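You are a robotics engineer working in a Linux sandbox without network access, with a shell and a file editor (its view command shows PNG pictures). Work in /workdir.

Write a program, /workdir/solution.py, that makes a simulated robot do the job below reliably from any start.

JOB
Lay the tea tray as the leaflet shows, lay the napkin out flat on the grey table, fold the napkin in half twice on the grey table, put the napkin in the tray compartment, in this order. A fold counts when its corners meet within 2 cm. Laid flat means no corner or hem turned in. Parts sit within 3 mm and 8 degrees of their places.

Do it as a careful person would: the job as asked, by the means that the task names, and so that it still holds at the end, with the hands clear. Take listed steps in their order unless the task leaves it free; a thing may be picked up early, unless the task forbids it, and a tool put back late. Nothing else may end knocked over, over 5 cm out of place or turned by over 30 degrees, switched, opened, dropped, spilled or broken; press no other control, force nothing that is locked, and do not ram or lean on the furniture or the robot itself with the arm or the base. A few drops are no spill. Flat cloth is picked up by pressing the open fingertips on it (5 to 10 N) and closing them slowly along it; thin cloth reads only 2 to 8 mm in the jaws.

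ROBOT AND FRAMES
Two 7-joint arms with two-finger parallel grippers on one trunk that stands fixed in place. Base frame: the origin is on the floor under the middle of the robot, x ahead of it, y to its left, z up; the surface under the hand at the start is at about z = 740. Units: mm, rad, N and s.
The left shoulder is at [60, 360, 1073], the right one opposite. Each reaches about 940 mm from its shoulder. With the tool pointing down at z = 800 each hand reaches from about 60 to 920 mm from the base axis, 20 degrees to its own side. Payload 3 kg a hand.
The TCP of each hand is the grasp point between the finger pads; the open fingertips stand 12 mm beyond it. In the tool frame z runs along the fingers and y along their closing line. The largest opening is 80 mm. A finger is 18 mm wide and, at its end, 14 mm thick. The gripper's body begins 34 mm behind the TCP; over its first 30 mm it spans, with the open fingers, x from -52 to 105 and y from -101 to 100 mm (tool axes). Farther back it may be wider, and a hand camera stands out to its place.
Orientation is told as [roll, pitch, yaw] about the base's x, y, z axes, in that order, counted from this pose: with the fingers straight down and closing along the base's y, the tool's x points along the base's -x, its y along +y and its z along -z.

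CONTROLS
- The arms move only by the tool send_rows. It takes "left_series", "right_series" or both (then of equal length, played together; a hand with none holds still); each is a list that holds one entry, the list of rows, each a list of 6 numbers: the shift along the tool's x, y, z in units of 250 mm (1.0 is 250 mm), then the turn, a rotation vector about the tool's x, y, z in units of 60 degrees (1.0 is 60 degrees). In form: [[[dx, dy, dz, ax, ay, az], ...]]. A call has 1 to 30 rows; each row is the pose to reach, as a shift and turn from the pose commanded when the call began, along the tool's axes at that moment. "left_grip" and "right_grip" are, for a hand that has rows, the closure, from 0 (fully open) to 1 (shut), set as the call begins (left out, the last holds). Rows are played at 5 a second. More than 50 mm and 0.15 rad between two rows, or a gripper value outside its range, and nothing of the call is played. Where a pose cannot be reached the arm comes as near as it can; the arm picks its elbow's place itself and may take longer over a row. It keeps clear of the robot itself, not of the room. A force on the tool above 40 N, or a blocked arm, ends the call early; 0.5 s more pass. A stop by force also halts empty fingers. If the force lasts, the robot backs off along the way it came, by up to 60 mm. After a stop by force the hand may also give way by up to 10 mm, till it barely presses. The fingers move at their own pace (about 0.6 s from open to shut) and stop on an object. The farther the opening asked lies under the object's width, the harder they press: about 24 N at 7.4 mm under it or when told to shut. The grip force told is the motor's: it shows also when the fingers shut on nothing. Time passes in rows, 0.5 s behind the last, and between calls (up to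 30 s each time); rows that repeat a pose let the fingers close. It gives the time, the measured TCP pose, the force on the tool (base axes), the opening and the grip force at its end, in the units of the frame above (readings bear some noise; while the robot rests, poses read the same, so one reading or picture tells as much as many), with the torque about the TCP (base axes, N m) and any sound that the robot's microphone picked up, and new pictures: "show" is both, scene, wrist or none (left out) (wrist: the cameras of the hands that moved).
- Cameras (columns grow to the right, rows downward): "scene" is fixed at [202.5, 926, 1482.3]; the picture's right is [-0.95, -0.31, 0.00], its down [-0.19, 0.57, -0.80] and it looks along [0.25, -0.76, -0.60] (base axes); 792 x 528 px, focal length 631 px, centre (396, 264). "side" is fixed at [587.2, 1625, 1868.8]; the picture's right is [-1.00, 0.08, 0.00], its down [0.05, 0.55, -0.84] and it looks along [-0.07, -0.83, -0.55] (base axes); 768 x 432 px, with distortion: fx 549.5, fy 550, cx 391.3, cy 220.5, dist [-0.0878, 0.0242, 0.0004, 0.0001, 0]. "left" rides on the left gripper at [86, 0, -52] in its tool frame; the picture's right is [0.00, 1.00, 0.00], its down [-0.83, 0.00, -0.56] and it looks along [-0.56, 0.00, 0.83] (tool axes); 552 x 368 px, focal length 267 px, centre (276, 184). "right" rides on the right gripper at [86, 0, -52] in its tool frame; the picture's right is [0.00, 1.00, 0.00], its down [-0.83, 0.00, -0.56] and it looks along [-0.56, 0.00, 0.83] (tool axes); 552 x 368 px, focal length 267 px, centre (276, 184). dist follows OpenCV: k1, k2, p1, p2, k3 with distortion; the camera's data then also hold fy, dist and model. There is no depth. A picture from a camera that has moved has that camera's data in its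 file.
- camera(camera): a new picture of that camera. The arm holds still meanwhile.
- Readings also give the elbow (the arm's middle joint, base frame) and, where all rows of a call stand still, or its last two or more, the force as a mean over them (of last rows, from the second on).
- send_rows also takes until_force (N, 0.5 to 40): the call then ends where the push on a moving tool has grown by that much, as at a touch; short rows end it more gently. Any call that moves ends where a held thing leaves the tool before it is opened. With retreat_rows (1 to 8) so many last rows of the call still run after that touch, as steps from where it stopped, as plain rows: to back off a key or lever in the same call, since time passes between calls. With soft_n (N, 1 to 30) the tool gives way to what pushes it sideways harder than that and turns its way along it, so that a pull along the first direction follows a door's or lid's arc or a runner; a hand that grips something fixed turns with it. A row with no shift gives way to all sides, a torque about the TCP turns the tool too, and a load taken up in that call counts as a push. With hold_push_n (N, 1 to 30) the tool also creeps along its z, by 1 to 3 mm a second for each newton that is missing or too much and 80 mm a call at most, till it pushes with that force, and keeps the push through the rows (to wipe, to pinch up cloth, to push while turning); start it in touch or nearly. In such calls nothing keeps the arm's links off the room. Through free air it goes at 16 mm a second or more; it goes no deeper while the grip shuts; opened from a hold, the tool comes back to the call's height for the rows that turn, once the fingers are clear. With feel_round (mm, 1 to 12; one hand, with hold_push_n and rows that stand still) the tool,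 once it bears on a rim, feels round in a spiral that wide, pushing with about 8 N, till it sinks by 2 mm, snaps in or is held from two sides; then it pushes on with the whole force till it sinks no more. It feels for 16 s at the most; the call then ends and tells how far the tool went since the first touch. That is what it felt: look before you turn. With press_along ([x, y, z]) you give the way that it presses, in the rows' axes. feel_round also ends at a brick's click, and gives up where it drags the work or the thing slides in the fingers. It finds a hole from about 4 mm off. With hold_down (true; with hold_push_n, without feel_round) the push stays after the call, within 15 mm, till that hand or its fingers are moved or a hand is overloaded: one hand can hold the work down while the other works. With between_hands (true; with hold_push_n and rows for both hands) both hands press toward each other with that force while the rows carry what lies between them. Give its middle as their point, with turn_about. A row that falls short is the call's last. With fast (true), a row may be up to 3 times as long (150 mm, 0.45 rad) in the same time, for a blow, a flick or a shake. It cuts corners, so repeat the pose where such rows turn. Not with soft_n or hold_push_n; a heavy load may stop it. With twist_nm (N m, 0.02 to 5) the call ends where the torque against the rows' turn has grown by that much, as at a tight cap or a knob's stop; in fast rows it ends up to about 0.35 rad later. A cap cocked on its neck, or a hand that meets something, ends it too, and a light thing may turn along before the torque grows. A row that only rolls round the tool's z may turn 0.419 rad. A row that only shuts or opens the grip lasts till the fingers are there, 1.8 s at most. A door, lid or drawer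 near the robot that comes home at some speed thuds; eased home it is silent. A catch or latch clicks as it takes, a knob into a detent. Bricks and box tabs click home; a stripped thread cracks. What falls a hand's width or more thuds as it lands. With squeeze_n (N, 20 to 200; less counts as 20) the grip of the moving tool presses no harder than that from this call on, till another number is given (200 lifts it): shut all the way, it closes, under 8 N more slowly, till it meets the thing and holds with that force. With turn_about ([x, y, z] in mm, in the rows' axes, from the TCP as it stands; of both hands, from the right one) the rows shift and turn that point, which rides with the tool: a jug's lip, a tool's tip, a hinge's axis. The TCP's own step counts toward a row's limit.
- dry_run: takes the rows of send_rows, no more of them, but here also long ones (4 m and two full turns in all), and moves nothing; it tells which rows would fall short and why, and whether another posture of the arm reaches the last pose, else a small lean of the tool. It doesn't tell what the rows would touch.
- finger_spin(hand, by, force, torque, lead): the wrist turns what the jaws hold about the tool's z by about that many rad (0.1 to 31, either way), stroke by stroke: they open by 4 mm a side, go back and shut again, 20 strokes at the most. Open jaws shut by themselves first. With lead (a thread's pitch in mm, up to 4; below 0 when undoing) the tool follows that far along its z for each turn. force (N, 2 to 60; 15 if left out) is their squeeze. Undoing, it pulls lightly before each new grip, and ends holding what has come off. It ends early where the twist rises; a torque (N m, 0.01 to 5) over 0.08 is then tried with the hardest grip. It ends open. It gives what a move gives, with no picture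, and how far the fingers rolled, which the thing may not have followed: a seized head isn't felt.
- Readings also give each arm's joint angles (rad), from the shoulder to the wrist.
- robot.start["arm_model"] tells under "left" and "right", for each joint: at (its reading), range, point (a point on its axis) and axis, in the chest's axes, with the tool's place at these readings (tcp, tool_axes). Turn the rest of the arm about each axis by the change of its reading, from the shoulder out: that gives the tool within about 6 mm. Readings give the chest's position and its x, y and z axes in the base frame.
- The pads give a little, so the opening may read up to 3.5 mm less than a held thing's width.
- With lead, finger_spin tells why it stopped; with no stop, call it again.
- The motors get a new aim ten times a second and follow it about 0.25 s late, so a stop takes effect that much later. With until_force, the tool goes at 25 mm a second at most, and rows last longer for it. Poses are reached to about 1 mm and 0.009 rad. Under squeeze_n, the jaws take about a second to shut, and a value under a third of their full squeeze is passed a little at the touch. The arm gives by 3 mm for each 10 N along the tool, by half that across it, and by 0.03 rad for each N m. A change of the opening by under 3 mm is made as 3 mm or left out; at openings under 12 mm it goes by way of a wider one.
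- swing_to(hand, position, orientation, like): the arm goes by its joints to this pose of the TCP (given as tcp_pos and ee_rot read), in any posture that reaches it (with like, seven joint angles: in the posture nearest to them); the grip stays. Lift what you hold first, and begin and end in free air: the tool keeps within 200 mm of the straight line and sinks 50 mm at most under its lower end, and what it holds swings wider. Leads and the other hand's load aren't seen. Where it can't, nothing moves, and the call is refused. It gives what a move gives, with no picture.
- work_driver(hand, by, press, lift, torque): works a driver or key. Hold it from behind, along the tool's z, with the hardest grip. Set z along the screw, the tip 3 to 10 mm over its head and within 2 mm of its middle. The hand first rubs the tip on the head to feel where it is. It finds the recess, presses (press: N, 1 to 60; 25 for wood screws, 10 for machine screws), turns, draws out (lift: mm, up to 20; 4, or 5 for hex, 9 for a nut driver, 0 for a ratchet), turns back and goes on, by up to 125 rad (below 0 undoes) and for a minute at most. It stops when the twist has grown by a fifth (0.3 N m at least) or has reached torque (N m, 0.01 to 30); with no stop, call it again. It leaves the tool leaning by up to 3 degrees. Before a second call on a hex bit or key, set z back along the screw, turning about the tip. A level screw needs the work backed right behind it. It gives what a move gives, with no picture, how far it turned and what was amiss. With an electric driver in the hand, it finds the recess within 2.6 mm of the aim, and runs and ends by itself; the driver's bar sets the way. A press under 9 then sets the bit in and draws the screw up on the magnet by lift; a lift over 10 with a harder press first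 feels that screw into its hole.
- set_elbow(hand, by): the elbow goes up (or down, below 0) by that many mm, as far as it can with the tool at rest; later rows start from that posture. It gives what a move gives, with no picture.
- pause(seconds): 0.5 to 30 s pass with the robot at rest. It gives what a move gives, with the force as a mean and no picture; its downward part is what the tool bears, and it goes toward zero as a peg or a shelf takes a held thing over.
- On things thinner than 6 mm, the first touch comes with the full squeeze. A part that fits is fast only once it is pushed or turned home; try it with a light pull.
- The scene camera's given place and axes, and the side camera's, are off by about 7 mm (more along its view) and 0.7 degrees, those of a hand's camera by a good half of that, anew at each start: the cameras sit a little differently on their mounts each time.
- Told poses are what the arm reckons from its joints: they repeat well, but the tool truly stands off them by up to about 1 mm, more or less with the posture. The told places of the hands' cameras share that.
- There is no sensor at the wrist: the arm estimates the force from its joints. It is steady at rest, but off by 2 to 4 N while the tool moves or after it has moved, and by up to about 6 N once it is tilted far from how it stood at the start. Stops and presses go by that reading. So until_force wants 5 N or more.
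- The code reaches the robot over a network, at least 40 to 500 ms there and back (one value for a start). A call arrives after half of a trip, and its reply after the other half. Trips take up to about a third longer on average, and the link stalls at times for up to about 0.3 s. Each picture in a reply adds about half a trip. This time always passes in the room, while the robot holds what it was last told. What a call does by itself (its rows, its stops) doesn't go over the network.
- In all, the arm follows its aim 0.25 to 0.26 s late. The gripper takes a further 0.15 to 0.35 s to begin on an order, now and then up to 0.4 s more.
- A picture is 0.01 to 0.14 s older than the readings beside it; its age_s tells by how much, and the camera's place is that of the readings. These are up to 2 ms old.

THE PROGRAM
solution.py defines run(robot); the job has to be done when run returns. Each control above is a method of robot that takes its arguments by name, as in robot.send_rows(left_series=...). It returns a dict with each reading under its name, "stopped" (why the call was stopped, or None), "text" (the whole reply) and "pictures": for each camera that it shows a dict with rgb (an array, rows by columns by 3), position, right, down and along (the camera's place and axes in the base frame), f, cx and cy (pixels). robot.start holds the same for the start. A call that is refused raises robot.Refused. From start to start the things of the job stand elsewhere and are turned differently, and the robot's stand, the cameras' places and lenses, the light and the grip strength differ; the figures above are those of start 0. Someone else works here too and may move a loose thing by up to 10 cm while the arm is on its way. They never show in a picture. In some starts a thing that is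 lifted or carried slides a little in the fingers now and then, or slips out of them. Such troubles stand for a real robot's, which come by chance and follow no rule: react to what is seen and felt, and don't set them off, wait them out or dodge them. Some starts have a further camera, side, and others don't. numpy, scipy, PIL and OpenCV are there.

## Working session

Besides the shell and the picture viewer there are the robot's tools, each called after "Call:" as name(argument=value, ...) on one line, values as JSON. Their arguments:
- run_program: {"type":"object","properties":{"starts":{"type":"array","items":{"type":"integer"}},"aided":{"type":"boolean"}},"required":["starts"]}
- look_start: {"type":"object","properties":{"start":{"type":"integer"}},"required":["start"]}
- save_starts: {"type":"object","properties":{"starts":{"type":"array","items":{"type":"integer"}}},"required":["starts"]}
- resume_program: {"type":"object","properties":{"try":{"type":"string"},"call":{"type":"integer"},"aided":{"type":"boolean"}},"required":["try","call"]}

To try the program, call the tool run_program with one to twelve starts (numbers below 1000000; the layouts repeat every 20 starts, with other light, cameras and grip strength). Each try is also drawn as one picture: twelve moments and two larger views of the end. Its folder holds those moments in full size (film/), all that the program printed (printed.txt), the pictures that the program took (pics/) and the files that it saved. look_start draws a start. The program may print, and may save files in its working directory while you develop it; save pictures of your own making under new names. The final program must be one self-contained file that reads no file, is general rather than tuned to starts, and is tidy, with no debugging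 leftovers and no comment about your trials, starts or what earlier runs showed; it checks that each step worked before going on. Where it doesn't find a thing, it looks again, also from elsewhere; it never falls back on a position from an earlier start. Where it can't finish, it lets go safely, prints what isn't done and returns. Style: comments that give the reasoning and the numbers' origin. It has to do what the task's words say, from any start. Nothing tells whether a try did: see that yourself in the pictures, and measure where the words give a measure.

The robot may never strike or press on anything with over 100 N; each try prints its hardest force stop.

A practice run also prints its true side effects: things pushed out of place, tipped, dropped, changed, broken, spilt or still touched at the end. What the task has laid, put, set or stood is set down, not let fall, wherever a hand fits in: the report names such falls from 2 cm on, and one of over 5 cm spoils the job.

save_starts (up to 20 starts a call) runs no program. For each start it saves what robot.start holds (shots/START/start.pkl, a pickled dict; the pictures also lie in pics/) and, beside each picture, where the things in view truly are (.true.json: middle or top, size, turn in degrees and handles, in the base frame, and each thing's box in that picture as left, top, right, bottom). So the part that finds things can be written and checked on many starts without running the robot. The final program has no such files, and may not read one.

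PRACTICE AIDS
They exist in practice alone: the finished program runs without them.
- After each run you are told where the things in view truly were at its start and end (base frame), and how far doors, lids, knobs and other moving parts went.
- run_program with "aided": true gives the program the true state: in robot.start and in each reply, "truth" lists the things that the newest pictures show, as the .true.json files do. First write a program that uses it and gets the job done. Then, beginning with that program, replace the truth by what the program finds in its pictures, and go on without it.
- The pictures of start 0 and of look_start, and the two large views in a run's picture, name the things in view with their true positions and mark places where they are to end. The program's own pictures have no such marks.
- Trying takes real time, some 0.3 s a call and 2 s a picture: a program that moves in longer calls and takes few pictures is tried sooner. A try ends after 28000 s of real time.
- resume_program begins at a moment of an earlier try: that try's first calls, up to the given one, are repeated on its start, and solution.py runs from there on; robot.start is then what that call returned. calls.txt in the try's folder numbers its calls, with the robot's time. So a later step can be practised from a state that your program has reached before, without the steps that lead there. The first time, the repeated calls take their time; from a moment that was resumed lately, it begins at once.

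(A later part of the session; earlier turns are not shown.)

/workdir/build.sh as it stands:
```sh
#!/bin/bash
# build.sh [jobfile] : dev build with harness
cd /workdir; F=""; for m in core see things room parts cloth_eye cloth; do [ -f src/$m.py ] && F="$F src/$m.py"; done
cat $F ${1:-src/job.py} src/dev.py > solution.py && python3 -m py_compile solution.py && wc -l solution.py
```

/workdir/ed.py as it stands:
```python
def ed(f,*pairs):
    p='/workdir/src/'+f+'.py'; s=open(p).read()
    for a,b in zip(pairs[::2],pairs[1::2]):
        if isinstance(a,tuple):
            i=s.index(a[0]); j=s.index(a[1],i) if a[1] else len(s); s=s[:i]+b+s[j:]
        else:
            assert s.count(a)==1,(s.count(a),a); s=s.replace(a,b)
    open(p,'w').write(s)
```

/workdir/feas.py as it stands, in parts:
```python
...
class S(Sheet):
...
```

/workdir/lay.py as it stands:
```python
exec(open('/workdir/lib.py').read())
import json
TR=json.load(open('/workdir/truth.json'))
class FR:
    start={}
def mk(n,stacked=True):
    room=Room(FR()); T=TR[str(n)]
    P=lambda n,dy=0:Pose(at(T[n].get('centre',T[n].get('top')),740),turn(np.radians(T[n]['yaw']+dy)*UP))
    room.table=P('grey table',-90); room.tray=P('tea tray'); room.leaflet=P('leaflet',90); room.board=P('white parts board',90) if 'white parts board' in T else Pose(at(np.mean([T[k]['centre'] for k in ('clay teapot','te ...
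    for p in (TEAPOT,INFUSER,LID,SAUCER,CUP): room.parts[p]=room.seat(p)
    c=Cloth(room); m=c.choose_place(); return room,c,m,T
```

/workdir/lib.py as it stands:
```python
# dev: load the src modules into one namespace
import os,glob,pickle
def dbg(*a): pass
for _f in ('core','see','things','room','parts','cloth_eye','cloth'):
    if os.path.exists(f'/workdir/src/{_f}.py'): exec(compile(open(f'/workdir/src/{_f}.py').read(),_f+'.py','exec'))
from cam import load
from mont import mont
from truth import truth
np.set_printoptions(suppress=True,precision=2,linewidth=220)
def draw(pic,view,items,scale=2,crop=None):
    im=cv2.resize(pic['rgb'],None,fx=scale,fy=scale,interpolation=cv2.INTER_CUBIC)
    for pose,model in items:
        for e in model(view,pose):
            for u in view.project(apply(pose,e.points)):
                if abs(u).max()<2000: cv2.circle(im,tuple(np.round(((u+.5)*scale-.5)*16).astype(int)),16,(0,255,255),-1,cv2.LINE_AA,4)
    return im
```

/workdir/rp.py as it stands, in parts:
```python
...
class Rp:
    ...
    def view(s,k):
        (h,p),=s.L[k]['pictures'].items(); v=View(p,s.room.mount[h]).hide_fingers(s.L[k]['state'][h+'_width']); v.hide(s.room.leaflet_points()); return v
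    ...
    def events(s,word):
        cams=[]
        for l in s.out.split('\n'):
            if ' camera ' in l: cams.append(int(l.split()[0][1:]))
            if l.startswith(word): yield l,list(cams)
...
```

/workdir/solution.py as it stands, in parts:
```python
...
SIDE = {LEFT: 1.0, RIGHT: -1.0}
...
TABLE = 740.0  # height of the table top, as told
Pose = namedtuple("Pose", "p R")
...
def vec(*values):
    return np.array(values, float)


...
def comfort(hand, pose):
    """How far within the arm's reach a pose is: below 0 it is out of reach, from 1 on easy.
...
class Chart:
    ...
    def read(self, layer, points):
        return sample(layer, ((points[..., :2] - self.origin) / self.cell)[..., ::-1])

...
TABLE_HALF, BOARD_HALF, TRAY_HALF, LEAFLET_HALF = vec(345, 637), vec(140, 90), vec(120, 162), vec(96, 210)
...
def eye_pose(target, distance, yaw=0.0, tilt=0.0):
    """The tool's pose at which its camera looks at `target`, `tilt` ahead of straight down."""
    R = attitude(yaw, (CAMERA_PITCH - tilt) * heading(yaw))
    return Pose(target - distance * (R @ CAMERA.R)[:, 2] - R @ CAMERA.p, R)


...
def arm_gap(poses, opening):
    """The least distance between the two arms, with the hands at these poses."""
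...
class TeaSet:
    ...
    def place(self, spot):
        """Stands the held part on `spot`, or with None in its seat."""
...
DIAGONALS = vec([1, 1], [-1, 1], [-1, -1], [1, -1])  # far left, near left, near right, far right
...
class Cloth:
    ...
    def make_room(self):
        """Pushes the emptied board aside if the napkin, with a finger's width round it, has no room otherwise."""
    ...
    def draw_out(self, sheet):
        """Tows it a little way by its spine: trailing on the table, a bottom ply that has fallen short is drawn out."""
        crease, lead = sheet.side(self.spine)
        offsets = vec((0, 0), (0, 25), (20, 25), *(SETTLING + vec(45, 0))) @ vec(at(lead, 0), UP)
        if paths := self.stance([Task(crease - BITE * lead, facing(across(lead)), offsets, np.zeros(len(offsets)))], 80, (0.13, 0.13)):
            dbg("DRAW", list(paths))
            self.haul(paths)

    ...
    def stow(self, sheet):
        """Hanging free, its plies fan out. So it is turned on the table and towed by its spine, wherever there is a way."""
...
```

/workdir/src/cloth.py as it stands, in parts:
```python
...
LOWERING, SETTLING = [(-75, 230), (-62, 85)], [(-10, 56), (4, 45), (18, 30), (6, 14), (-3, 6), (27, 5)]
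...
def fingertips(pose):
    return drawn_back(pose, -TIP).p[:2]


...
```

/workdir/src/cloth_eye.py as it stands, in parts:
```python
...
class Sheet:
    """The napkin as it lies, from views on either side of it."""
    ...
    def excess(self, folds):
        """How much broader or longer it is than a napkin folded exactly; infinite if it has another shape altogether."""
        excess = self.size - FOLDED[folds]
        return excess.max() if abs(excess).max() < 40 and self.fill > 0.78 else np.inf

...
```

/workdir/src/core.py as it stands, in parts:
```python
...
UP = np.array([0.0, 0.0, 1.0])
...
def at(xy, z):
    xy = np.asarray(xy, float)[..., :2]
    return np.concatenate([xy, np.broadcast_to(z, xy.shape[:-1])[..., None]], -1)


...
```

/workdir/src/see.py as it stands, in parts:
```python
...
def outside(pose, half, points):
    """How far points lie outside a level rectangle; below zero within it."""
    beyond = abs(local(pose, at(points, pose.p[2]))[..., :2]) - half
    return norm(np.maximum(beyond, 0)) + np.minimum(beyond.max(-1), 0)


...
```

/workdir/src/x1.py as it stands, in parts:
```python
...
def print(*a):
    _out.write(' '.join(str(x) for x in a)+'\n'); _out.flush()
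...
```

```bash
cd /workdir; cat > /tmp/f12.py <<'E'
exec(open('/workdir/feas.py').read().split('def one')[0])
import time
class Stop(Exception): pass
def one(L):
    room,c,m,T=mk(L)
    if m<20: c.push_board=lambda g: setattr(room,'board',Pose(g,room.board.R)); c.make_room()
    front=room.table.p[0]-TABLE_HALF[0]; out=[]
    for k,x in enumerate((min(c.place[0] - 180, front + 70), min(c.place[0] + 50, 560))):
        tilt=np.arctan2(c.place[0]+95-x,370)
        if not k: tilt=min(tilt,0.6-np.arctan2(x-front+15,370))
        aim=vec(x+370*np.tan(tilt),c.place[1],TABLE)
        poses={hand:max((eye_pose(aim+vec(0,aside*SIDE[hand],0),370/np.cos(tilt),tilt=tilt) for aside in (175,205,235)),key=lambda pose:min(comfort(hand,pose),0.2)) for hand in HANDS}
        out+=[round(float(comfort(h,p)),2) for h,p in poses.items()]+[int(arm_gap(poses,80))]
    def stop(p,*a): c.p=p; raise Stop
    c.approach=stop; t=time.time(); c.spine=vec(-1,0); globals()['SPY']=S.__new__(S)
    s=S(vec(max(c.place[0]-20,440)-20,c.place[1]-np.clip(c.place[1],-50,50))+DIAGONALS*82)
    try: c.draw_out(s); d='nodraw'
    except Stop: d='draw'; s=S(s.tips-vec(72,0))
    def att(f,p,o): [q]=p.values(); R=(q[-1].R@q[0].R.T)[:2,:2]; c.look=lambda:S((s.tips-s.middle)@R.T+s.middle)
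    c.attempt=att
    try: c.stow(s)
    except Stop:
        [(h,p)]=c.p.items(); r='tow' if len(p)>20 else 'LIFT'
    except Failed: r='FAIL'
    return 'L%d %s %s %s edge%d %.0fs'%(L,out,d,r,s.tips[:,0].min()-front,time.time()-t)
with Pool(2) as P:
    for r in P.imap(one,range(20)): print(r,flush=True)
E
cp solution.py /tmp/sol_exp.py; head -5 lay.py; nohup python3 /tmp/f12.py > /tmp/f12.out 2>&1 &
sleep 8; cat /tmp/f12.out
```

```text
exec(open('/workdir/lib.py').read())
import json
TR=json.load(open('/workdir/truth.json'))
class FR:
    start={}
L0 [1.0, 1.0, 100, 1.0, 0.8, 100] draw tow edge62 2s
L1 [1.0, 1.0, 100, 1.0, 0.93, 100] draw tow edge56 1s
L2 [1.0, 1.0, 100, 1.0, 1.0, 100] draw tow edge62 1s
```

Call:
resume_program(try="129_start4", call=188, aided=true)

```text
refused: try: one of 156_start116, 156_start110, 156_start108, 156_start114, 156_start117, 156_start105, 156_start107, 156_start111, 156_start118, 156_start102, 156_start103, 156_start119
```

```bash
cat /tmp/f12.out
```

```text
L0 [1.0, 1.0, 100, 1.0, 0.8, 100] draw tow edge62 2s
L1 [1.0, 1.0, 100, 1.0, 0.93, 100] draw tow edge56 1s
L2 [1.0, 1.0, 100, 1.0, 1.0, 100] draw tow edge62 1s
```

```bash
cd /workdir; ls -d */156* 156* 2>/dev/null | head -3; for d in $(ls -d */156_start* 2>/dev/null); do echo $d $(grep -h "KNOCK" $d/printed.txt | head -1) "|" $(tail -1 $d/calls.txt | cut -c1-60); done; sleep 15; cat /tmp/f12.out
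```

```text
runs/156_start102
runs/156_start103
runs/156_start105
runs/156_start102 | 791 1421.7 s send_rows
runs/156_start103 | 810 1404.8 s send_rows
runs/156_start105 | 647 1144.3 s swing_to
runs/156_start107 | 600 1079.3 s swing_to
runs/156_start108 | 624 960.9 s swing_to
runs/156_start110 | 423 884.9 s swing_to
runs/156_start111 | 683 1296.6 s send_rows
runs/156_start114 | 588 955.6 s swing_to
runs/156_start116 | 348 608.2 s swing_to
runs/156_start117 | 565 976.1 s swing_to
runs/156_start118 | 871 1431.0 s send_rows
runs/156_start119 | 829 1522.6 s send_rows
L0 [1.0, 1.0, 100, 1.0, 0.8, 100] draw tow edge62 2s
L1 [1.0, 1.0, 100, 1.0, 0.93, 100] draw tow edge56 1s
L2 [1.0, 1.0, 100, 1.0, 1.0, 100] draw tow edge62 1s
L3 [1.0, 1.0, 100, 1.0, 0.61, 100] draw tow edge70 2s
L4 [1.0, 1.0, 100, 1.0, 0.8, 100] draw tow edge94 2s
L5 [1.0, 1.0, 100, 1.0, 0.9, 100] draw tow edge64 2s
L6 [1.0, 1.0, 100, 1.0, 1.0, 100] draw tow edge2 1s
L7 [1.0, 1.0, 100, 1.0, 0.63, 100] draw LIFT edge26 2s
L8 [1.0, 1.0, 100, 1.0, 1.0, 100] draw tow edge70 1s
L9 [1.0, 1.0, 100, 1.0, 0.21, 100] draw tow edge62 2s
L10 [1.0, 1.0, 100, 1.0, 0.94, 100] draw tow edge64 2s
```

```bash
cd /workdir; cat /tmp/f12.out | tail -9; grep -a -h "STOW\|SWIVEL" runs/156_start107/*.txt | head -3; grep -n "self.reading\b" src/room.py | head -5; grep -n "fill\|votes" src/cloth_eye.py; cat regflat.py | head -30; diff <(cat /tmp/src_155/{core,see,things,room,parts}.py) <(cat src/{core,see,things,room,parts}.py)
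```

```text
L6 [1.0, 1.0, 100, 1.0, 1.0, 100] draw tow edge2 1s
L7 [1.0, 1.0, 100, 1.0, 0.63, 100] draw LIFT edge26 2s
L8 [1.0, 1.0, 100, 1.0, 1.0, 100] draw tow edge70 1s
L9 [1.0, 1.0, 100, 1.0, 0.21, 100] draw tow edge62 2s
L10 [1.0, 1.0, 100, 1.0, 0.94, 100] draw tow edge64 2s
L11 [1.0, 1.0, 100, 1.0, 0.38, 100] draw tow edge68 2s
L12 [1.0, 1.0, 100, 1.0, 0.21, 100] draw tow edge50 2s
L13 [1.0, 1.0, 100, 1.0, 1.0, 100] draw tow edge46 1s
L14 [1.0, 1.0, 100, 1.0, 0.73, 100] draw tow edge106 2s
STOW False left [446.9 268.4] [ 450.7 -165.6]
288:            if "left the tool" in (self.reading["stopped"] or ""):
27:        self.votes = mean_seen(np.where(np.isnan(yellow), np.nan, np.greater(yellow, 0.5)))
28:        mask = grown(grown(self.votes > 0.9, 7), -7)
48:        self.fill = self.mask.sum() / self.size.prod()
53:        return excess.max() if abs(excess).max() < 40 and self.fill > 0.78 else np.inf
146:            beyond = np.take_along_axis(self.chart.read(self.votes, strip), edges[:, None] - np.arange(6, 14), 1)
# regflat.py RUN starts... : flaws of each nearly flat look, as logged and as the code now finds
import sys
exec(open('/workdir/rp.py').read())
for n in sys.argv[2:]:
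    r=Rp(sys.argv[1],int(n)); lines=r.out.split('\n'); cams=[]; place=None
    for i,l in enumerate(lines):
        if ' camera ' in l: cams.append(int(l.split()[0][1:]))
        if l.startswith('PLACE'): place=vec(*re.search(r'\[(.*?)\]',l).group(1).split())
        if l.startswith('SEE') and float(l.split()[5])>0.96:
            old=next((x for x in lines[i:i+5] if x.startswith('FLAWS')),'')
            nap=next((x for x in lines[i:i+3] if x.startswith('NAP')),'')
            s=Sheet([r.view(k) for k in cams[-4:]],place); fl=list(s.flaws())
            print(n,l.split()[1],'%.2f'%s.spread,' '.join(nap.split(']]')[1].split()[:2]) if nap else '','old',old[6:].split(')')[0],'new',[(int(f.hem),int(f.width),*f.spot.astype(int).tolist()) for f in sorted(fl,key=lambda f:-max(f[:2]))[:1]],len(fl),[round(float(k.sure),1) for k in s.handles])
740c740
<         return likeness(views, pose, part) * np.interp(gap, (3, 9), (1, 0.8)) * (0.93 if pose.R[2, 2] < -0.3 else 1), pose
---
>         return likeness(views, pose, part) * np.interp(gap, (3, 9), (1, 0.8)) * (0.78 if pose.R[2, 2] < -0.3 else 1), pose
1288c1288,1289
<                         yield taking + leaving - 20 * balks, (hand, grasp, width, spot)
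---
>                         if spot is not None or not balks:  # else the left hand is to bring it nearer
>                             yield taking + leaving - 20 * balks, (hand, grasp, width, spot)
```

```bash
cd /workdir; grep -n "reading\b" src/room.py | head -5; cat /tmp/f12.out | tail -5; grep -a "NAP\|^KNOCK\|^STOW\|^SHAPE" runs/156_start107/*.txt | tail -14 | cut -c1-230; ls runs/156_start107; cat rp.py | head -30
```

```text
288:            if "left the tool" in (self.reading["stopped"] or ""):
L14 [1.0, 1.0, 100, 1.0, 0.73, 100] draw tow edge106 2s
L15 [1.0, 1.0, 100, 1.0, 0.53, 100] draw tow edge80 1s
L16 [1.0, 1.0, 100, 1.0, 1.0, 100] draw tow edge-4 2s
L17 [1.0, 1.0, 100, 1.0, 1.0, 100] draw tow edge28 1s
L18 [1.0, 1.0, 100, 1.0, 1.0, 100] draw tow edge56 2s
runs/156_start107/out.txt:NAP [[283, 83, 741], [354, 213, 741], [551, 308, 742], [550, 62, 742]] 0.43 787.0 [148.1 218.7 246.  267.8] 
runs/156_start107/out.txt:NAP [[273, 101, 741], [340, 223, 741], [534, 307, 742], [569, 67, 742]] 0.48 776.0 [139.2 211.4 242.5 297.9] 
runs/156_start107/out.txt:NAP [[297, 109, 741], [362, 259, 743], [602, 328, 744], [598, 81, 741]] 0.59 769.0 [163.5 249.7 247.1 302.3] 
runs/156_start107/out.txt:NAP [[284, 88, 741], [324, 352, 741], [593, 402, 743], [597, 96, 741]] 0.9 751.0 [267.  273.6 306.  313.1] 
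runs/156_start107/out.txt:NAP [[261, 94, 741], [269, 409, 741], [590, 409, 744], [577, 93, 741]] 0.96 750.0 [315.1 321.  316.3 316. ] 
runs/156_start107/out.txt:NAP [[277, 79, 741], [279, 395, 741], [597, 405, 744], [604, 86, 741]] 0.97 749.0 [316.  318.2 319.1 327.1] 
runs/156_start107/out.txt:NAP [[339, 77, 744], [637, 203, 741], [640, 198, 741], [347, 72, 745]] 0.51 752.0 [323.6   5.8 319.    9.5] 
runs/156_start107/out.txt:SHAPE 1 [163.5 330.5] 0.968
runs/156_start107/out.txt:NAP [[539, 176, 744], [538, 179, 749], [535, 171, 750], [499, 177, 741]] 0.26 765.0 [ 5.9  8.6 37.6 40.1] 
runs/156_start107/out.txt:KNOCK 42 [np.float64(0.28), np.float64(0.28)] 163.8
runs/156_start107/out.txt:NAP [[532, 174, 741], [530, 178, 744], [526, 171, 743], [495, 174, 741]] 0.26 766.0 [ 5.4  8.1 31.2 37. ] 
runs/156_start107/out.txt:SHAPE 2 [161.2 167.1] 0.974
runs/156_start107/out.txt:STOW False left [446.9 268.4] [ 450.7 -165.6]
runs/156_start107/out.txt:NAP [[370, -241, 749], [370, -238, 750], [361, -235, 749], [374, -209, 749]] 0.2 783.0 [ 3.2  9.5 29.1 32.2] 
calls.txt
film.png
log.pkl
out.txt
printed.txt
solution.py
exec(open('/workdir/lay.py').read())
import re
NAMES={TEAPOT:'clay teapot',INFUSER:'tea infuser',LID:'teapot lid',SAUCER:'cup saucer',CUP:'tea cup'}
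PARTS={p.name:p for p in NAMES}
class Rp:
    def __init__(s,run,n):
        s.d=f'/workdir/runs/{run}_start{n}'; s.out=open(s.d+'/out.txt').read()
        s.L={int(a.split()[0][1:]):b for a,b in pickle.load(open(s.d+'/log.pkl','rb'))}
        room=s.room=Room(FR()); T=s.T=TR[str(n%20)]
        P=lambda n,dy=0:Pose(at(T[n].get('centre',T[n].get('top')),740),turn(np.radians(T[n]['yaw']+dy)*UP))
        room.table=P('grey table',-90); room.tray=P('tea tray'); room.leaflet=P('leaflet',90)
        if 'white parts board' not in T: T['white parts board']=next(t for r in s.L.values() for t in r['truth'] or [] if t['name']=='white parts board')
        room.board=P('white parts board',90)
        for l in s.out.split('\n'):
            if l.startswith('MOUNT'): room.mount[l.split()[1]]=vec(*re.search(r'\[(.*?)\]',l).group(1).split())/[1,1,1,57,57,57]
    def view(s,k):
        (h,p),=s.L[k]['pictures'].items(); v=View(p,s.room.mount[h]).hide_fingers(s.L[k]['state'][h+'_width']); v.hide(s.room.leaflet_points()); return v
    def truth(s,k,name):
        for j in sorted(s.L,reverse=True):
            if j<=k:
                for t in s.L[j]['truth'] or []:
                    if t['name']==name: return t
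    def events(s,word):
        cams=[]
        for l in s.out.split('\n'):
            if ' camera ' in l: cams.append(int(l.split()[0][1:]))
            if l.startswith(word): yield l,list(cams)
off=lambda *a:''
```

```bash
cd /workdir; grep -n "self.reading\b" src/core.py src/see.py | head -5
python3 - <<'E'
from ed import ed
ed('cloth','''        offsets = vec((0, 0), (0, 25), (20, 25), *(SETTLING + vec(45, 0))) @ vec(at(lead, 0), UP)
''','''        to_edge = -outside(self.room.table, TABLE_HALF, crease + SETTLING[-1][0] * lead)
        ahead = np.clip(to_edge - 15, 20, 45)  # it is to end 15 mm short of the table's edge
        offsets = vec((0, 0), (0, 25), (ahead / 2, 25), *(SETTLING + vec(ahead, 0))) @ vec(at(lead, 0), UP)
''')
E
./build.sh; cat > /tmp/sm.py <<'E'
exec(open('/workdir/rp.py').read())
class Stop(Exception): pass
for n in (105,107,114):
    r=Rp(156,n); place=vec(*re.findall(r'PLACE \[(.*?)\]',r.out)[-1].split())
    l,cams=[e for e in r.events('SHAPE 2')][0]
    s=Sheet([r.view(k) for k in cams[-4:]],place)
    room,c,m,T=mk(n%20); c.place=place; c.spine=-room.leaflet.R[:2,0]; globals()['SPY']=Rp.__new__(Rp)
    def stop(p,*a): c.p=p; raise Stop
    c.approach=stop
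    try: c.draw_out(s); print('nodraw')
    except Stop: print(n,round(s.fill,3),s.excess(2),[(h,[fingertips(q).round().tolist()+[round(q.p[2])] for q in p]) for h,p in c.p.items()])
E
python3 /tmp/sm.py; sed -n 250,450p src/cloth.py | grep -n "def spread" ; sed -n '/def spread/,/if self.room.reading/p' src/cloth.py
```

```text
src/core.py:152:        self.reading = robot.start
src/core.py:155:        R = Rotation.from_euler("xyz", self.reading[hand + "_ee_rot"]).as_matrix() @ FINGERS_DOWN
src/core.py:156:        return Pose(vec(*self.reading[hand + "_tcp_pos"]), R)
src/core.py:159:        return self.reading[hand + "_width"]
src/core.py:162:        return vec(*self.reading.get(hand + "_mean force", self.reading[hand + "_force"]))
2315 solution.py
105 0.947 6.1011810302734375 [('left', [[403.0, 57.0, 754], [403.0, 57.0, 779], [381.0, 56.0, 779], [368.0, 55.0, 810], [355.0, 54.0, 799], [341.0, 54.0, 784], [353.0, 54.0, 768], [362.0, 55.0, 760], [332.0, 53.0, 759]])]
107 0.972 4.4526824951171875 [('right', [[426.0, 242.0, 754], [426.0, 242.0, 779], [403.0, 240.0, 779], [391.0, 240.0, 810], [377.0, 239.0, 799], [363.0, 238.0, 784], [375.0, 239.0, 768], [384.0, 239.0, 760], [354.0, 238.0, 759]])]
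114 0.962 6.1950836181640625 [('right', [[442.0, 85.0, 754], [442.0, 85.0, 779], [419.0, 86.0, 779], [407.0, 86.0, 810], [393.0, 86.0, 799], [379.0, 87.0, 784], [391.0, 86.0, 768], [400.0, 86.0, 760], [370.0, 87.0, 759]])]
183:    def spread(self):
    def spread(self):
        """Does the most promising thing, looks again, and so on till the napkin lies flat in its place.

        A choice is: its gain (about the mm of cloth it may win), its action, what it is aimed at, its tasks and the opening.
        """
        tried, best, stalled, flat = Counter(), 0, 0, 0
        self.doubts = {}
        while True:
            sheet = self.look()
            flaws = list(sheet.flaws())
            dbg("FLAWS", [(int(f.hem), int(f.width), *f.spot.astype(int).tolist()) for f in sorted(flaws, key=lambda f: -max(f[:2]))[:12:4]], len(flaws))
            astray = norm(self.place + DIAGONALS * NAPKIN / 2 - sheet.tips).max()
            dbg("STATE skew", sheet.skew, "astray", astray, "stalled", stalled)
            # A hem that only curls up cannot be pressed flat, and takes up to 10 mm; one that is turned in takes 13 or more.
            missing = max((max(flaw.hem, flaw.width - 2) for flaw in flaws), default=0)
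            if sheet.spread > 0.98 and missing <= min(7 + stalled / 2, 10.5):
                if astray < 30 + stalled and abs(sheet.skew) < SKEW + 3 * tried[self.drag, "square"] + 2 * flat:
                    return sheet
                flat += 1
            if self.room.reading["clock"] > PATIENCE:
```

```bash
cd /workdir; python3 final.py; python3 -c "
import importlib.util as u
s=u.spec_from_file_location('s','solution.py'); m=u.module_from_spec(s); s.loader.exec_module(m); print('ok',m.run)"; grep -n "open(\|import " solution.py | head -20; cp solution.py /tmp/clean_157.py; cp -r src /tmp/src_157; pkill -f f12.py
```

```text
2182 lines; unused: [] long: 0
ok <function run at 0x7f080e90fc40>
1:import itertools
2:from collections import Counter, namedtuple
4:import cv2
5:import numpy as np
6:from scipy import ndimage
7:from scipy.interpolate import CubicHermiteSpline
8:from scipy.optimize import least_squares
9:from scipy.spatial import cKDTree
10:from scipy.spatial.transform import Rotation
11:from scipy.stats import siegelslopes
```

Call:
run_program(starts=[121,122,123,125,126,130,132,136,138,139], aided=false)

```text
start 121: the program ran to its end; ended at 1758 s after 1052 calls; force stops 1, the hardest at 40 N; side effects: none; picture: runs/157_start121/film.png
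truly, at the start (base frame, mm): tea tray middle [511.0, -281.0, 752.0], turned -25.0 degrees; clay teapot middle [584.0, 367.0, 779.0], turned -108.0 degrees; tea infuser middle [455.0, 380.0, 773.0], turned 112.0 degrees; teapot lid middle [477.0, 290.0, 763.0], turned -89.0 degrees; cup saucer middle [345.0, 311.0, 754.0], turned 179.0 degrees; tea cup middle [371.0, 412.0, 769.0], turned 14.0 degrees; napkin middle [556.0, -19.0, 758.0], its own corners [[464.0, -42.0, 741.0], [479.0, 62.0, 741.0], [580.0, 59.0, 741.0], [571.0, -129.0, 762.0]], 27% lying open; grey table top [635.0, -42.0, 740.0], turned 90.0 degrees; tray compartment top [488.0, -330.0, 748.0], turned -25.0 degrees; white parts board middle [491.0, 333.0, 744.0], turned -89.0 degrees; leaflet middle [825.0, 5.0, 873.0], turned -96.0 degrees
truly, at the end (base frame, mm): tea tray middle [511.0, -281.0, 752.0], turned -25.0 degrees; clay teapot middle [518.0, -168.0, 779.0], turned -25.0 degrees; tea infuser middle [518.0, -168.0, 795.0], turned 91.0 degrees; teapot lid middle [518.0, -167.0, 828.0], turned -138.0 degrees; cup saucer middle [623.0, -219.0, 756.0], turned 106.0 degrees; tea cup middle [624.0, -220.0, 776.0], turned -133.0 degrees; napkin middle [494.0, 92.0, 743.0], its own corners [[632.0, 247.0, 741.0], [635.0, -20.0, 741.0], [351.0, -77.0, 741.0], [473.0, 82.0, 741.0]], 78% lying open; grey table top [635.0, -42.0, 740.0], turned 90.0 degrees; tray compartment top [488.0, -330.0, 748.0], turned -25.0 degrees; white parts board middle [492.0, 333.0, 744.0], turned -89.0 degrees
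truly, parts that move: pizza box left front ear turns from 90 (shut) to 0 (open) degrees: 0 at the start, 0 to 0 on the way, 0 at the end; pizza box left lid wing turns from 90 (shut) to 0 (open) degrees: 0 at the start, 0 to 0 on the way, 0 at the end; pizza box left side turns from 90 (shut) to 0 (open) degrees: 0 at the start, 0 to 0 on the way, 0 at the end
Not done, nor what comes after it: the napkin does not lie flat

start 122: the program ran to its end; ended at 1039 s after 658 calls; force stops 0; side effects: none; picture: runs/157_start122/film.png
truly, at the start (base frame, mm): tea tray middle [515.0, -255.0, 752.0], turned 79.0 degrees; clay teapot middle [616.0, 443.0, 779.0], turned 145.0 degrees; tea infuser middle [436.0, 504.0, 773.0], turned -91.0 degrees; teapot lid middle [485.0, 409.0, 763.0], turned -137.0 degrees; cup saucer middle [383.0, 351.0, 756.0], turned -161.0 degrees; tea cup middle [361.0, 426.0, 769.0], turned -144.0 degrees; napkin middle [503.0, 99.0, 762.0], its own corners [[417.0, 90.0, 741.0], [461.0, 168.0, 741.0], [540.0, 165.0, 741.0], [539.0, -22.0, 741.0]], 25% lying open; grey table top [635.0, 58.0, 740.0], turned 90.0 degrees; tray compartment top [569.0, -265.0, 748.0], turned 79.0 degrees; leaflet middle [841.0, 131.0, 873.0], turned -86.0 degrees; white parts board middle [483.0, 425.0, 744.0], turned -76.0 degrees
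truly, at the end (base frame, mm): tea tray middle [515.0, -255.0, 752.0], turned 79.0 degrees; clay teapot middle [405.0, -277.0, 779.0], turned 81.0 degrees; tea infuser middle [405.0, -278.0, 795.0], turned 167.0 degrees; teapot lid middle [406.0, -277.0, 828.0], turned 126.0 degrees; cup saucer middle [428.0, -164.0, 756.0], turned 150.0 degrees; tea cup middle [428.0, -165.0, 776.0], turned 122.0 degrees; napkin middle [572.0, -270.0, 752.0], its own corners [[660.0, -207.0, 749.0], [657.0, -209.0, 763.0], [660.0, -213.0, 762.0], [663.0, -230.0, 749.0]], 25% lying open; grey table top [635.0, 58.0, 740.0], turned 90.0 degrees; tray compartment top [569.0, -265.0, 748.0], turned 79.0 degrees; white parts board middle [483.0, 425.0, 744.0], turned -76.0 degrees
truly, parts that move: pizza box left lid wing turns from 90 (shut) to 0 (open) degrees: 0 at the start, 0 to 0 on the way, 0 at the end; pizza box left back ear turns from 90 (shut) to 0 (open) degrees: 0 at the start, 0 to 0 on the way, 0 at the end
Not done exactly: the corners of fold 2 seem over 2 cm apart

start 123: the program ran to its end; ended at 1193 s after 744 calls; force stops 0; side effects: none; picture: runs/157_start123/film.png
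truly, at the start (base frame, mm): tea tray middle [483.0, -213.0, 752.0], turned -173.0 degrees; clay teapot middle [591.0, 406.0, 779.0], turned -15.0 degrees; tea infuser middle [464.0, 343.0, 773.0], turned 162.0 degrees; teapot lid middle [561.0, 522.0, 761.0], turned -18.0 degrees; cup saucer middle [360.0, 383.0, 756.0], turned 175.0 degrees; tea cup middle [359.0, 509.0, 769.0], turned 139.0 degrees; napkin middle [467.0, 115.0, 760.0], its own corners [[383.0, 98.0, 741.0], [424.0, 194.0, 741.0], [500.0, 192.0, 741.0], [505.0, 1.0, 741.0]], 25% lying open; grey table top [585.0, 58.0, 740.0], turned 90.0 degrees; tray compartment top [476.0, -158.0, 748.0], turned -173.0 degrees; white parts board middle [473.0, 427.0, 744.0], turned -93.0 degrees; leaflet middle [790.0, 18.0, 873.0], turned -89.0 degrees
truly, at the end (base frame, mm): tea tray middle [483.0, -213.0, 752.0], turned -173.0 degrees; clay teapot middle [538.0, -310.0, 779.0], turned -174.0 degrees; tea infuser middle [539.0, -309.0, 795.0], turned 71.0 degrees; teapot lid middle [538.0, -309.0, 828.0], turned -85.0 degrees; cup saucer middle [422.0, -323.0, 756.0], turned 146.0 degrees; tea cup middle [423.0, -323.0, 776.0], turned -4.0 degrees; napkin middle [463.0, -162.0, 751.0], its own corners [[530.0, -75.0, 749.0], [514.0, -98.0, 749.0], [523.0, -72.0, 762.0], [528.0, -77.0, 762.0]], 25% lying open; grey table top [585.0, 58.0, 740.0], turned 90.0 degrees; tray compartment top [476.0, -158.0, 748.0], turned -173.0 degrees; white parts board middle [473.0, 427.0, 744.0], turned -93.0 degrees

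start 125: the program ran to its end; ended at 1014 s after 606 calls; force stops 0; side effects: none; picture: runs/157_start125/film.png
truly, at the start (base frame, mm): tea tray middle [496.0, -261.0, 752.0], turned 162.0 degrees; clay teapot middle [588.0, 400.0, 779.0], turned 129.0 degrees; tea infuser middle [579.0, 283.0, 773.0], turned 11.0 degrees; teapot lid middle [445.0, 288.0, 763.0], turned -94.0 degrees; cup saucer middle [316.0, 293.0, 755.0], turned 77.0 degrees; tea cup middle [376.0, 416.0, 769.0], turned -124.0 degrees; napkin middle [473.0, 58.0, 758.0], its own corners [[386.0, 35.0, 741.0], [428.0, 132.0, 741.0], [512.0, 125.0, 741.0], [511.0, -63.0, 741.0]], 25% lying open; grey table top [585.0, 8.0, 740.0], turned 90.0 degrees; tray compartment top [513.0, -208.0, 748.0], turned 162.0 degrees; leaflet middle [795.0, -63.0, 873.0], turned -86.0 degrees; white parts board middle [463.0, 329.0, 744.0], turned -94.0 degrees
truly, at the end (base frame, mm): tea tray middle [496.0, -261.0, 752.0], turned 162.0 degrees; clay teapot middle [504.0, -372.0, 779.0], turned 162.0 degrees; tea infuser middle [505.0, -371.0, 795.0], turned -81.0 degrees; teapot lid middle [505.0, -371.0, 828.0], turned -141.0 degrees; cup saucer middle [394.0, -336.0, 756.0], turned -79.0 degrees; tea cup middle [395.0, -335.0, 776.0], turned 82.0 degrees; napkin middle [504.0, -197.0, 760.0], its own corners [[528.0, -289.0, 749.0], [527.0, -246.0, 749.0], [535.0, -278.0, 749.0], [537.0, -287.0, 750.0]], 20% lying open; grey table top [585.0, 8.0, 740.0], turned 90.0 degrees; tray compartment top [513.0, -208.0, 748.0], turned 162.0 degrees; white parts board middle [464.0, 327.0, 744.0], turned -94.0 degrees; leaflet middle [795.0, -63.0, 873.0], turned -86.0 degrees
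truly, parts that move: pizza box left lid wing turns from 90 (shut) to 0 (open) degrees: 0 at the start, 0 to 0 on the way, 0 at the end; pizza box lid flap turns from 90 (shut) to 0 (open) degrees: 0 at the start, 0 to 0 on the way, 0 at the end; pizza box lid turns from 90 (shut) to 0 (open) degrees: 0 at the start, 0 to 0 on the way, 0 at the end
Not done exactly: the corners of fold 2 seem over 2 cm apart

start 126: the program ran to its end; ended at 1447 s after 843 calls; force stops 12, the hardest at 40 N; side effects: none; picture: runs/157_start126/film.png
truly, at the start (base frame, mm): tea tray middle [523.0, -230.0, 752.0], turned 1.0 degrees; clay teapot middle [619.0, 446.0, 779.0], turned 166.0 degrees; tea infuser middle [468.0, 464.0, 773.0], turned -90.0 degrees; teapot lid middle [469.0, 380.0, 763.0], turned -90.0 degrees; cup saucer middle [349.0, 388.0, 756.0], turned 112.0 degrees; tea cup middle [395.0, 476.0, 769.0], turned -143.0 degrees; napkin middle [560.0, 68.0, 760.0], its own corners [[468.0, 49.0, 741.0], [513.0, 144.0, 741.0], [602.0, 132.0, 741.0], [583.0, -51.0, 741.0]], 27% lying open; grey table top [635.0, 58.0, 740.0], turned 90.0 degrees; tray compartment top [524.0, -285.0, 748.0], turned 1.0 degrees; leaflet middle [769.0, 78.0, 873.0], turned -89.0 degrees
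truly, at the end (base frame, mm): tea tray middle [523.0, -230.0, 752.0], turned 1.0 degrees; clay teapot middle [479.0, -128.0, 779.0], turned 3.0 degrees; tea infuser middle [479.0, -128.0, 795.0], turned -152.0 degrees; teapot lid middle [480.0, -127.0, 828.0], turned 175.0 degrees; cup saucer middle [595.0, -125.0, 756.0], turned -86.0 degrees; tea cup middle [596.0, -126.0, 776.0], turned 108.0 degrees; napkin middle [526.0, -290.0, 752.0], its own corners [[476.0, -215.0, 749.0], [431.0, -247.0, 748.0], [459.0, -191.0, 752.0], [436.0, -219.0, 749.0]], 28% lying open; grey table top [635.0, 58.0, 740.0], turned 90.0 degrees; tray compartment top [524.0, -285.0, 748.0], turned 1.0 degrees; white parts board middle [483.0, 422.0, 744.0], turned -90.0 degrees
truly, parts that move: pizza box left lid wing turns from 90 (shut) to 0 (open) degrees: 0 at the start, 0 to 0 on the way, 0 at the end
Not done exactly: the corners of fold 2 seem over 2 cm apart
Not done exactly: the napkin does not lie neatly in the compartment

start 130: the program ran to its end; ended at 1547 s after 1002 calls; force stops 4, the hardest at 40 N; side effects: none; picture: runs/157_start130/film.png
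truly, at the start (base frame, mm): tea tray middle [466.0, -241.0, 752.0], turned -109.0 degrees; clay teapot middle [570.0, 398.0, 779.0], turned -30.0 degrees; tea infuser middle [433.0, 413.0, 773.0], turned -92.0 degrees; teapot lid middle [431.0, 329.0, 763.0], turned -92.0 degrees; cup saucer middle [299.0, 300.0, 754.0], turned 27.0 degrees; tea cup middle [362.0, 439.0, 769.0], turned -81.0 degrees; napkin middle [432.0, -5.0, 760.0], its own corners [[351.0, -35.0, 741.0], [351.0, 61.0, 741.0], [450.0, 67.0, 741.0], [492.0, -125.0, 771.0]], 25% lying open; grey table top [585.0, 8.0, 740.0], turned 90.0 degrees; tray compartment top [414.0, -222.0, 748.0], turned -109.0 degrees; leaflet middle [798.0, 17.0, 873.0], turned -85.0 degrees
truly, at the end (base frame, mm): tea tray middle [466.0, -241.0, 752.0], turned -109.0 degrees; clay teapot middle [577.0, -234.0, 779.0], turned -109.0 degrees; tea infuser middle [578.0, -234.0, 795.0], turned -154.0 degrees; teapot lid middle [578.0, -234.0, 828.0], turned -166.0 degrees; cup saucer middle [540.0, -345.0, 756.0], turned -127.0 degrees; tea cup middle [540.0, -345.0, 776.0], turned 159.0 degrees; napkin middle [419.0, -226.0, 752.0], its own corners [[519.0, -180.0, 750.0], [509.0, -181.0, 760.0], [513.0, -185.0, 760.0], [517.0, -182.0, 749.0]], 24% lying open; grey table top [585.0, 8.0, 740.0], turned 90.0 degrees; tray compartment top [414.0, -222.0, 748.0], turned -109.0 degrees; white parts board middle [448.0, 372.0, 744.0], turned -92.0 degrees
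truly, parts that move: pizza box left lid wing turns from 90 (shut) to 0 (open) degrees: 0 at the start, 0 to 0 on the way, 0 at the end; pizza box left back ear turns from 90 (shut) to 0 (open) degrees: 0 at the start, 0 to 0 on the way, 0 at the end; pizza box lid flap turns from 90 (shut) to 0 (open) degrees: 0 at the start, 0 to 0 on the way, 0 at the end; pizza box lid turns from 90 (shut) to 0 (open) degrees: 0 at the start, 0 to 0 on the way, 0 at the end

start 132: the program ran to its end; ended at 1310 s after 622 calls; force stops 0; side effects: none; picture: runs/157_start132/film.png
truly, at the start (base frame, mm): tea tray middle [502.0, -114.0, 752.0], turned -54.0 degrees; clay teapot middle [607.0, 414.0, 779.0], turned 92.0 degrees; tea infuser middle [565.0, 594.0, 764.0], turned -18.0 degrees; teapot lid middle [502.0, 471.0, 763.0], turned 125.0 degrees; cup saucer middle [410.0, 405.0, 756.0], turned 7.0 degrees; tea cup middle [451.0, 585.0, 763.0], turned -4.0 degrees; napkin middle [521.0, 111.0, 762.0], its own corners [[441.0, 86.0, 741.0], [476.0, 185.0, 741.0], [568.0, 174.0, 746.0], [552.0, 5.0, 757.0]], 23% lying open; grey table top [635.0, 108.0, 740.0], turned 90.0 degrees; tray compartment top [457.0, -147.0, 748.0], turned -54.0 degrees; leaflet middle [837.0, 39.0, 873.0], turned -85.0 degrees; white parts board middle [511.0, 468.0, 744.0], turned -90.0 degrees
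truly, at the end (base frame, mm): tea tray middle [502.0, -114.0, 752.0], turned -54.0 degrees; clay teapot middle [561.0, -17.0, 779.0], turned -58.0 degrees; tea infuser middle [561.0, -16.0, 795.0], turned 88.0 degrees; teapot lid middle [561.0, -15.0, 828.0], turned 55.0 degrees; cup saucer middle [629.0, -113.0, 756.0], turned -50.0 degrees; tea cup middle [629.0, -114.0, 776.0], turned 102.0 degrees; napkin middle [462.0, -145.0, 752.0], its own corners [[480.0, -40.0, 749.0], [474.0, -42.0, 752.0], [482.0, -37.0, 753.0], [482.0, -41.0, 749.0]], 25% lying open; grey table top [635.0, 108.0, 740.0], turned 90.0 degrees; tray compartment top [457.0, -147.0, 748.0], turned -54.0 degrees; white parts board middle [512.0, 467.0, 744.0], turned -90.0 degrees
truly, parts that move: pizza box left back ear turns from 90 (shut) to 0 (open) degrees: 0 at the start, 0 to 0 on the way, 0 at the end; pizza box left lid wing turns from 90 (shut) to 0 (open) degrees: 0 at the start, 0 to 0 on the way, 0 at the end
Not done exactly: the corners of fold 2 seem over 2 cm apart

start 136: the program ran to its end; ended at 1694 s after 985 calls; force stops 0; side effects: none; picture: runs/157_start136/film.png
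truly, at the start (base frame, mm): tea tray middle [548.0, -278.0, 752.0], turned -83.0 degrees; clay teapot middle [599.0, 439.0, 779.0], turned -78.0 degrees; tea infuser middle [478.0, 567.0, 764.0], turned -96.0 degrees; teapot lid middle [487.0, 422.0, 763.0], turned 174.0 degrees; cup saucer middle [339.0, 409.0, 753.0], turned -19.0 degrees; tea cup middle [400.0, 524.0, 769.0], turned 75.0 degrees; napkin middle [521.0, 157.0, 758.0], its own corners [[442.0, 133.0, 741.0], [479.0, 235.0, 741.0], [588.0, 213.0, 741.0], [569.0, 46.0, 741.0]], 23% lying open; grey table top [635.0, 108.0, 740.0], turned 90.0 degrees; tray compartment top [494.0, -285.0, 748.0], turned -83.0 degrees; leaflet middle [762.0, 125.0, 873.0], turned -90.0 degrees; white parts board middle [496.0, 441.0, 744.0], turned -97.0 degrees
truly, at the end (base frame, mm): tea tray middle [548.0, -278.0, 752.0], turned -83.0 degrees; clay teapot middle [645.0, -223.0, 779.0], turned -83.0 degrees; tea infuser middle [645.0, -222.0, 795.0], turned 43.0 degrees; teapot lid middle [645.0, -221.0, 828.0], turned 75.0 degrees; cup saucer middle [661.0, -338.0, 756.0], turned -99.0 degrees; tea cup middle [662.0, -338.0, 776.0], turned -36.0 degrees; napkin middle [497.0, -290.0, 752.0], its own corners [[563.0, -205.0, 753.0], [567.0, -211.0, 751.0], [563.0, -207.0, 750.0], [561.0, -204.0, 753.0]], 25% lying open; grey table top [635.0, 108.0, 740.0], turned 90.0 degrees; tray compartment top [494.0, -285.0, 748.0], turned -83.0 degrees; white parts board middle [496.0, 441.0, 744.0], turned -97.0 degrees; leaflet middle [763.0, 125.0, 873.0], turned -90.0 degrees
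truly, parts that move: pizza box left back ear turns from 90 (shut) to 0 (open) degrees: 0 at the start, 0 to 0 on the way, 0 at the end; pizza box left lid wing turns from 90 (shut) to 0 (open) degrees: 0 at the start, 0 to 0 on the way, 0 at the end

start 138: the program ran to its end; ended at 1709 s after 860 calls; force stops 0; side effects: none; picture: runs/157_start138/film.png
truly, at the start (base frame, mm): tea tray middle [530.0, -303.0, 752.0], turned 163.0 degrees; clay teapot middle [626.0, 449.0, 779.0], turned -149.0 degrees; tea infuser middle [468.0, 487.0, 773.0], turned -1.0 degrees; teapot lid middle [492.0, 337.0, 763.0], turned 88.0 degrees; cup saucer middle [415.0, 356.0, 756.0], turned -87.0 degrees; tea cup middle [337.0, 418.0, 763.0], turned -44.0 degrees; napkin middle [519.0, 101.0, 761.0], its own corners [[427.0, 98.0, 741.0], [463.0, 197.0, 741.0], [544.0, 165.0, 741.0], [595.0, -29.0, 741.0]], 28% lying open; grey table top [635.0, 58.0, 740.0], turned 90.0 degrees; tray compartment top [546.0, -250.0, 748.0], turned 163.0 degrees; white parts board middle [510.0, 406.0, 744.0], turned -87.0 degrees; leaflet middle [842.0, 113.0, 873.0], turned -84.0 degrees
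truly, at the end (base frame, mm): tea tray middle [530.0, -302.0, 752.0], turned 163.0 degrees; clay teapot middle [540.0, -414.0, 779.0], turned 165.0 degrees; tea infuser middle [541.0, -413.0, 795.0], turned -50.0 degrees; teapot lid middle [542.0, -413.0, 828.0], turned 6.0 degrees; cup saucer middle [429.0, -380.0, 756.0], turned -86.0 degrees; tea cup middle [430.0, -379.0, 776.0], turned 147.0 degrees; napkin middle [545.0, -252.0, 752.0], its own corners [[533.0, -161.0, 749.0], [503.0, -165.0, 749.0], [486.0, -158.0, 749.0], [496.0, -160.0, 754.0]], 26% lying open; grey table top [635.0, 58.0, 740.0], turned 90.0 degrees; tray compartment top [546.0, -250.0, 748.0], turned 163.0 degrees; white parts board middle [510.0, 406.0, 744.0], turned -87.0 degrees
truly, parts that move: pizza box left lid wing turns from 90 (shut) to 0 (open) degrees: 0 at the start, 0 to 0 on the way, 0 at the end; pizza box left back ear turns from 90 (shut) to 0 (open) degrees: 0 at the start, 0 to 0 on the way, 0 at the end; pizza box left front ear turns from 90 (shut) to 0 (open) degrees: 0 at the start, 0 to 0 on the way, 0 at the end
Not done exactly: the corners of fold 2 seem over 2 cm apart

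start 139: the program ran to its end; ended at 872 s after 553 calls; force stops 1, the hardest at 40 N; side effects: none; picture: runs/157_start139/film.png
truly, at the start (base frame, mm): tea tray middle [524.0, -216.0, 752.0], turned -18.0 degrees; clay teapot middle [631.0, 501.0, 779.0], turned -66.0 degrees; tea infuser middle [521.0, 491.0, 773.0], turned 128.0 degrees; teapot lid middle [529.0, 355.0, 763.0], turned -90.0 degrees; cup saucer middle [441.0, 325.0, 756.0], turned -135.0 degrees; tea cup middle [397.0, 487.0, 769.0], turned 76.0 degrees; napkin middle [580.0, 80.0, 761.0], its own corners [[489.0, 76.0, 741.0], [540.0, 165.0, 741.0], [642.0, 133.0, 775.0], [579.0, -32.0, 741.0]], 27% lying open; tray compartment top [507.0, -268.0, 748.0], turned -18.0 degrees; leaflet middle [810.0, 97.0, 873.0], turned -90.0 degrees; white parts board middle [509.0, 410.0, 744.0], turned -85.0 degrees
truly, at the end (base frame, mm): tea tray middle [524.0, -216.0, 752.0], turned -18.0 degrees; clay teapot middle [515.0, -103.0, 779.0], turned -17.0 degrees; tea infuser middle [513.0, -102.0, 795.0], turned 76.0 degrees; teapot lid middle [513.0, -102.0, 828.0], turned 179.0 degrees; cup saucer middle [626.0, -139.0, 756.0], turned 136.0 degrees; tea cup middle [626.0, -138.0, 776.0], turned -61.0 degrees; napkin middle [510.0, -269.0, 752.0], its own corners [[452.0, -172.0, 749.0], [454.0, -178.0, 754.0], [462.0, -176.0, 756.0], [460.0, -174.0, 749.0]], 26% lying open; grey table top [635.0, 58.0, 740.0], turned 90.0 degrees; tray compartment top [507.0, -268.0, 748.0], turned -18.0 degrees; white parts board middle [508.0, 411.0, 744.0], turned -85.0 degrees
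```

```bash
cd /workdir; cat ctop.py; time (N=6 python3 ctop.py 157 122 123 125 126 138 132)
```

```text
# ctop.py RUN starts : the last looks of clean runs, laid on the table, and the stowed napkin
exec(open('/workdir/lib.py').read())
import sys,json
from multiprocessing import Pool
run=sys.argv[1]; N=int(os.environ.get('N',5)); S=int(os.environ.get('S',250)); OFF=int(os.environ.get('OFF',0))
def P(f):
    d=json.load(open(f[:-3]+'json')); d['rgb']=cv2.imread(f)[...,::-1].copy(); return d
def groups(st):
    F=sorted(glob.glob(f'/workdir/runs/{run}_start{st}/pics/*_[lr]*.png'),key=lambda f:int(os.path.basename(f).split('_')[0]))
    K=[(int(os.path.basename(f).split('_')[0]),f.split('_')[-1][:-4]) for f in F]
    G=[i for i in range(len(F)-3) if [(k-K[i][0],h) for k,h in K[i:i+4]]==[(0,'left'),(1,'right'),(3,'left'),(4,'right')]]
    m={h:rough_mount(P(F[G[0]+j])) for j,h in enumerate(HANDS)}
    return F,K,G,m
def sheet(F,K,i,m):
    V=[View(P(F[j]),m[K[j][1]]).hide_fingers(80) for j in range(i,i+4)]
    mid=np.mean([v.camera.p+v.camera.R[:,2]*(TABLE-v.camera.p[2])/v.camera.R[2,2] for v in V[2:]],0)[:2]-vec(45,0)
    return Sheet(V,mid),V
def one(st):
    F,K,G,m=groups(st); T=[]; o=st
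    for i in G[-N-OFF:len(G)-OFF]:
        try: s,V=sheet(F,K,i,m)
        except Failed: T.append(np.zeros((S,S,3),np.uint8)); continue
        h=200 if s.size.max()>230 else 125; g=np.linspace(h,-h,S); pts=at(s.middle+np.stack(np.meshgrid(g,g,indexing='ij'),-1),TABLE+1)
        j=min(range(4),key=lambda j:norm(V[j].camera.p[:2]-s.middle)+1000*(1-V[j].shows(pts).mean())); u=V[j].project(pts).astype(np.float32)
        im=cv2.remap(cv2.imread(F[i+j]),u[...,0],u[...,1],cv2.INTER_CUBIC); cv2.putText(im,'%s #%d'%(st,K[i][0]),(2,12),0,.45,(0,0,255),1); T.append(im); o+=' %s'%s.size.round().astype(int)
    im=cv2.imread(f'/workdir/runs/{run}_start{st}/film.png')[600:,760:1260]; T.append(cv2.resize(cv2.imread(F[min(G[-1]+4,len(F)-1)])[:,92:460],(S,S),interpolation=cv2.INTER_AREA))
    return np.hstack(T),o
if __name__=='__main__':
    with Pool(2) as p: R=p.map(one,sys.argv[2:])
    print('\n'.join(r[1] for r in R)); cv2.imwrite('/workdir/v/a.jpg',np.vstack([r[0] for r in R]))
122 [165 328] [166 327] [167 167] [165 167] [160 171] [161 171]
123 [328 328] [326 328] [165 333] [166 167] [165 167] [165 167]
125 [319 329] [160 323] [156 168] [157 168] [141 156] [136 165]
126 [321 324] [172 327] [173 331] [172 193] [174 194] [174 194]
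138 [321 328] [163 328] [163 328] [161 175] [162 171] [161 174]
132 [323 328] [164 328] [167 168] [168 168] [166 166] [164 165]
real	0m7.873s
user	0m13.092s
sys	0m1.467s
```

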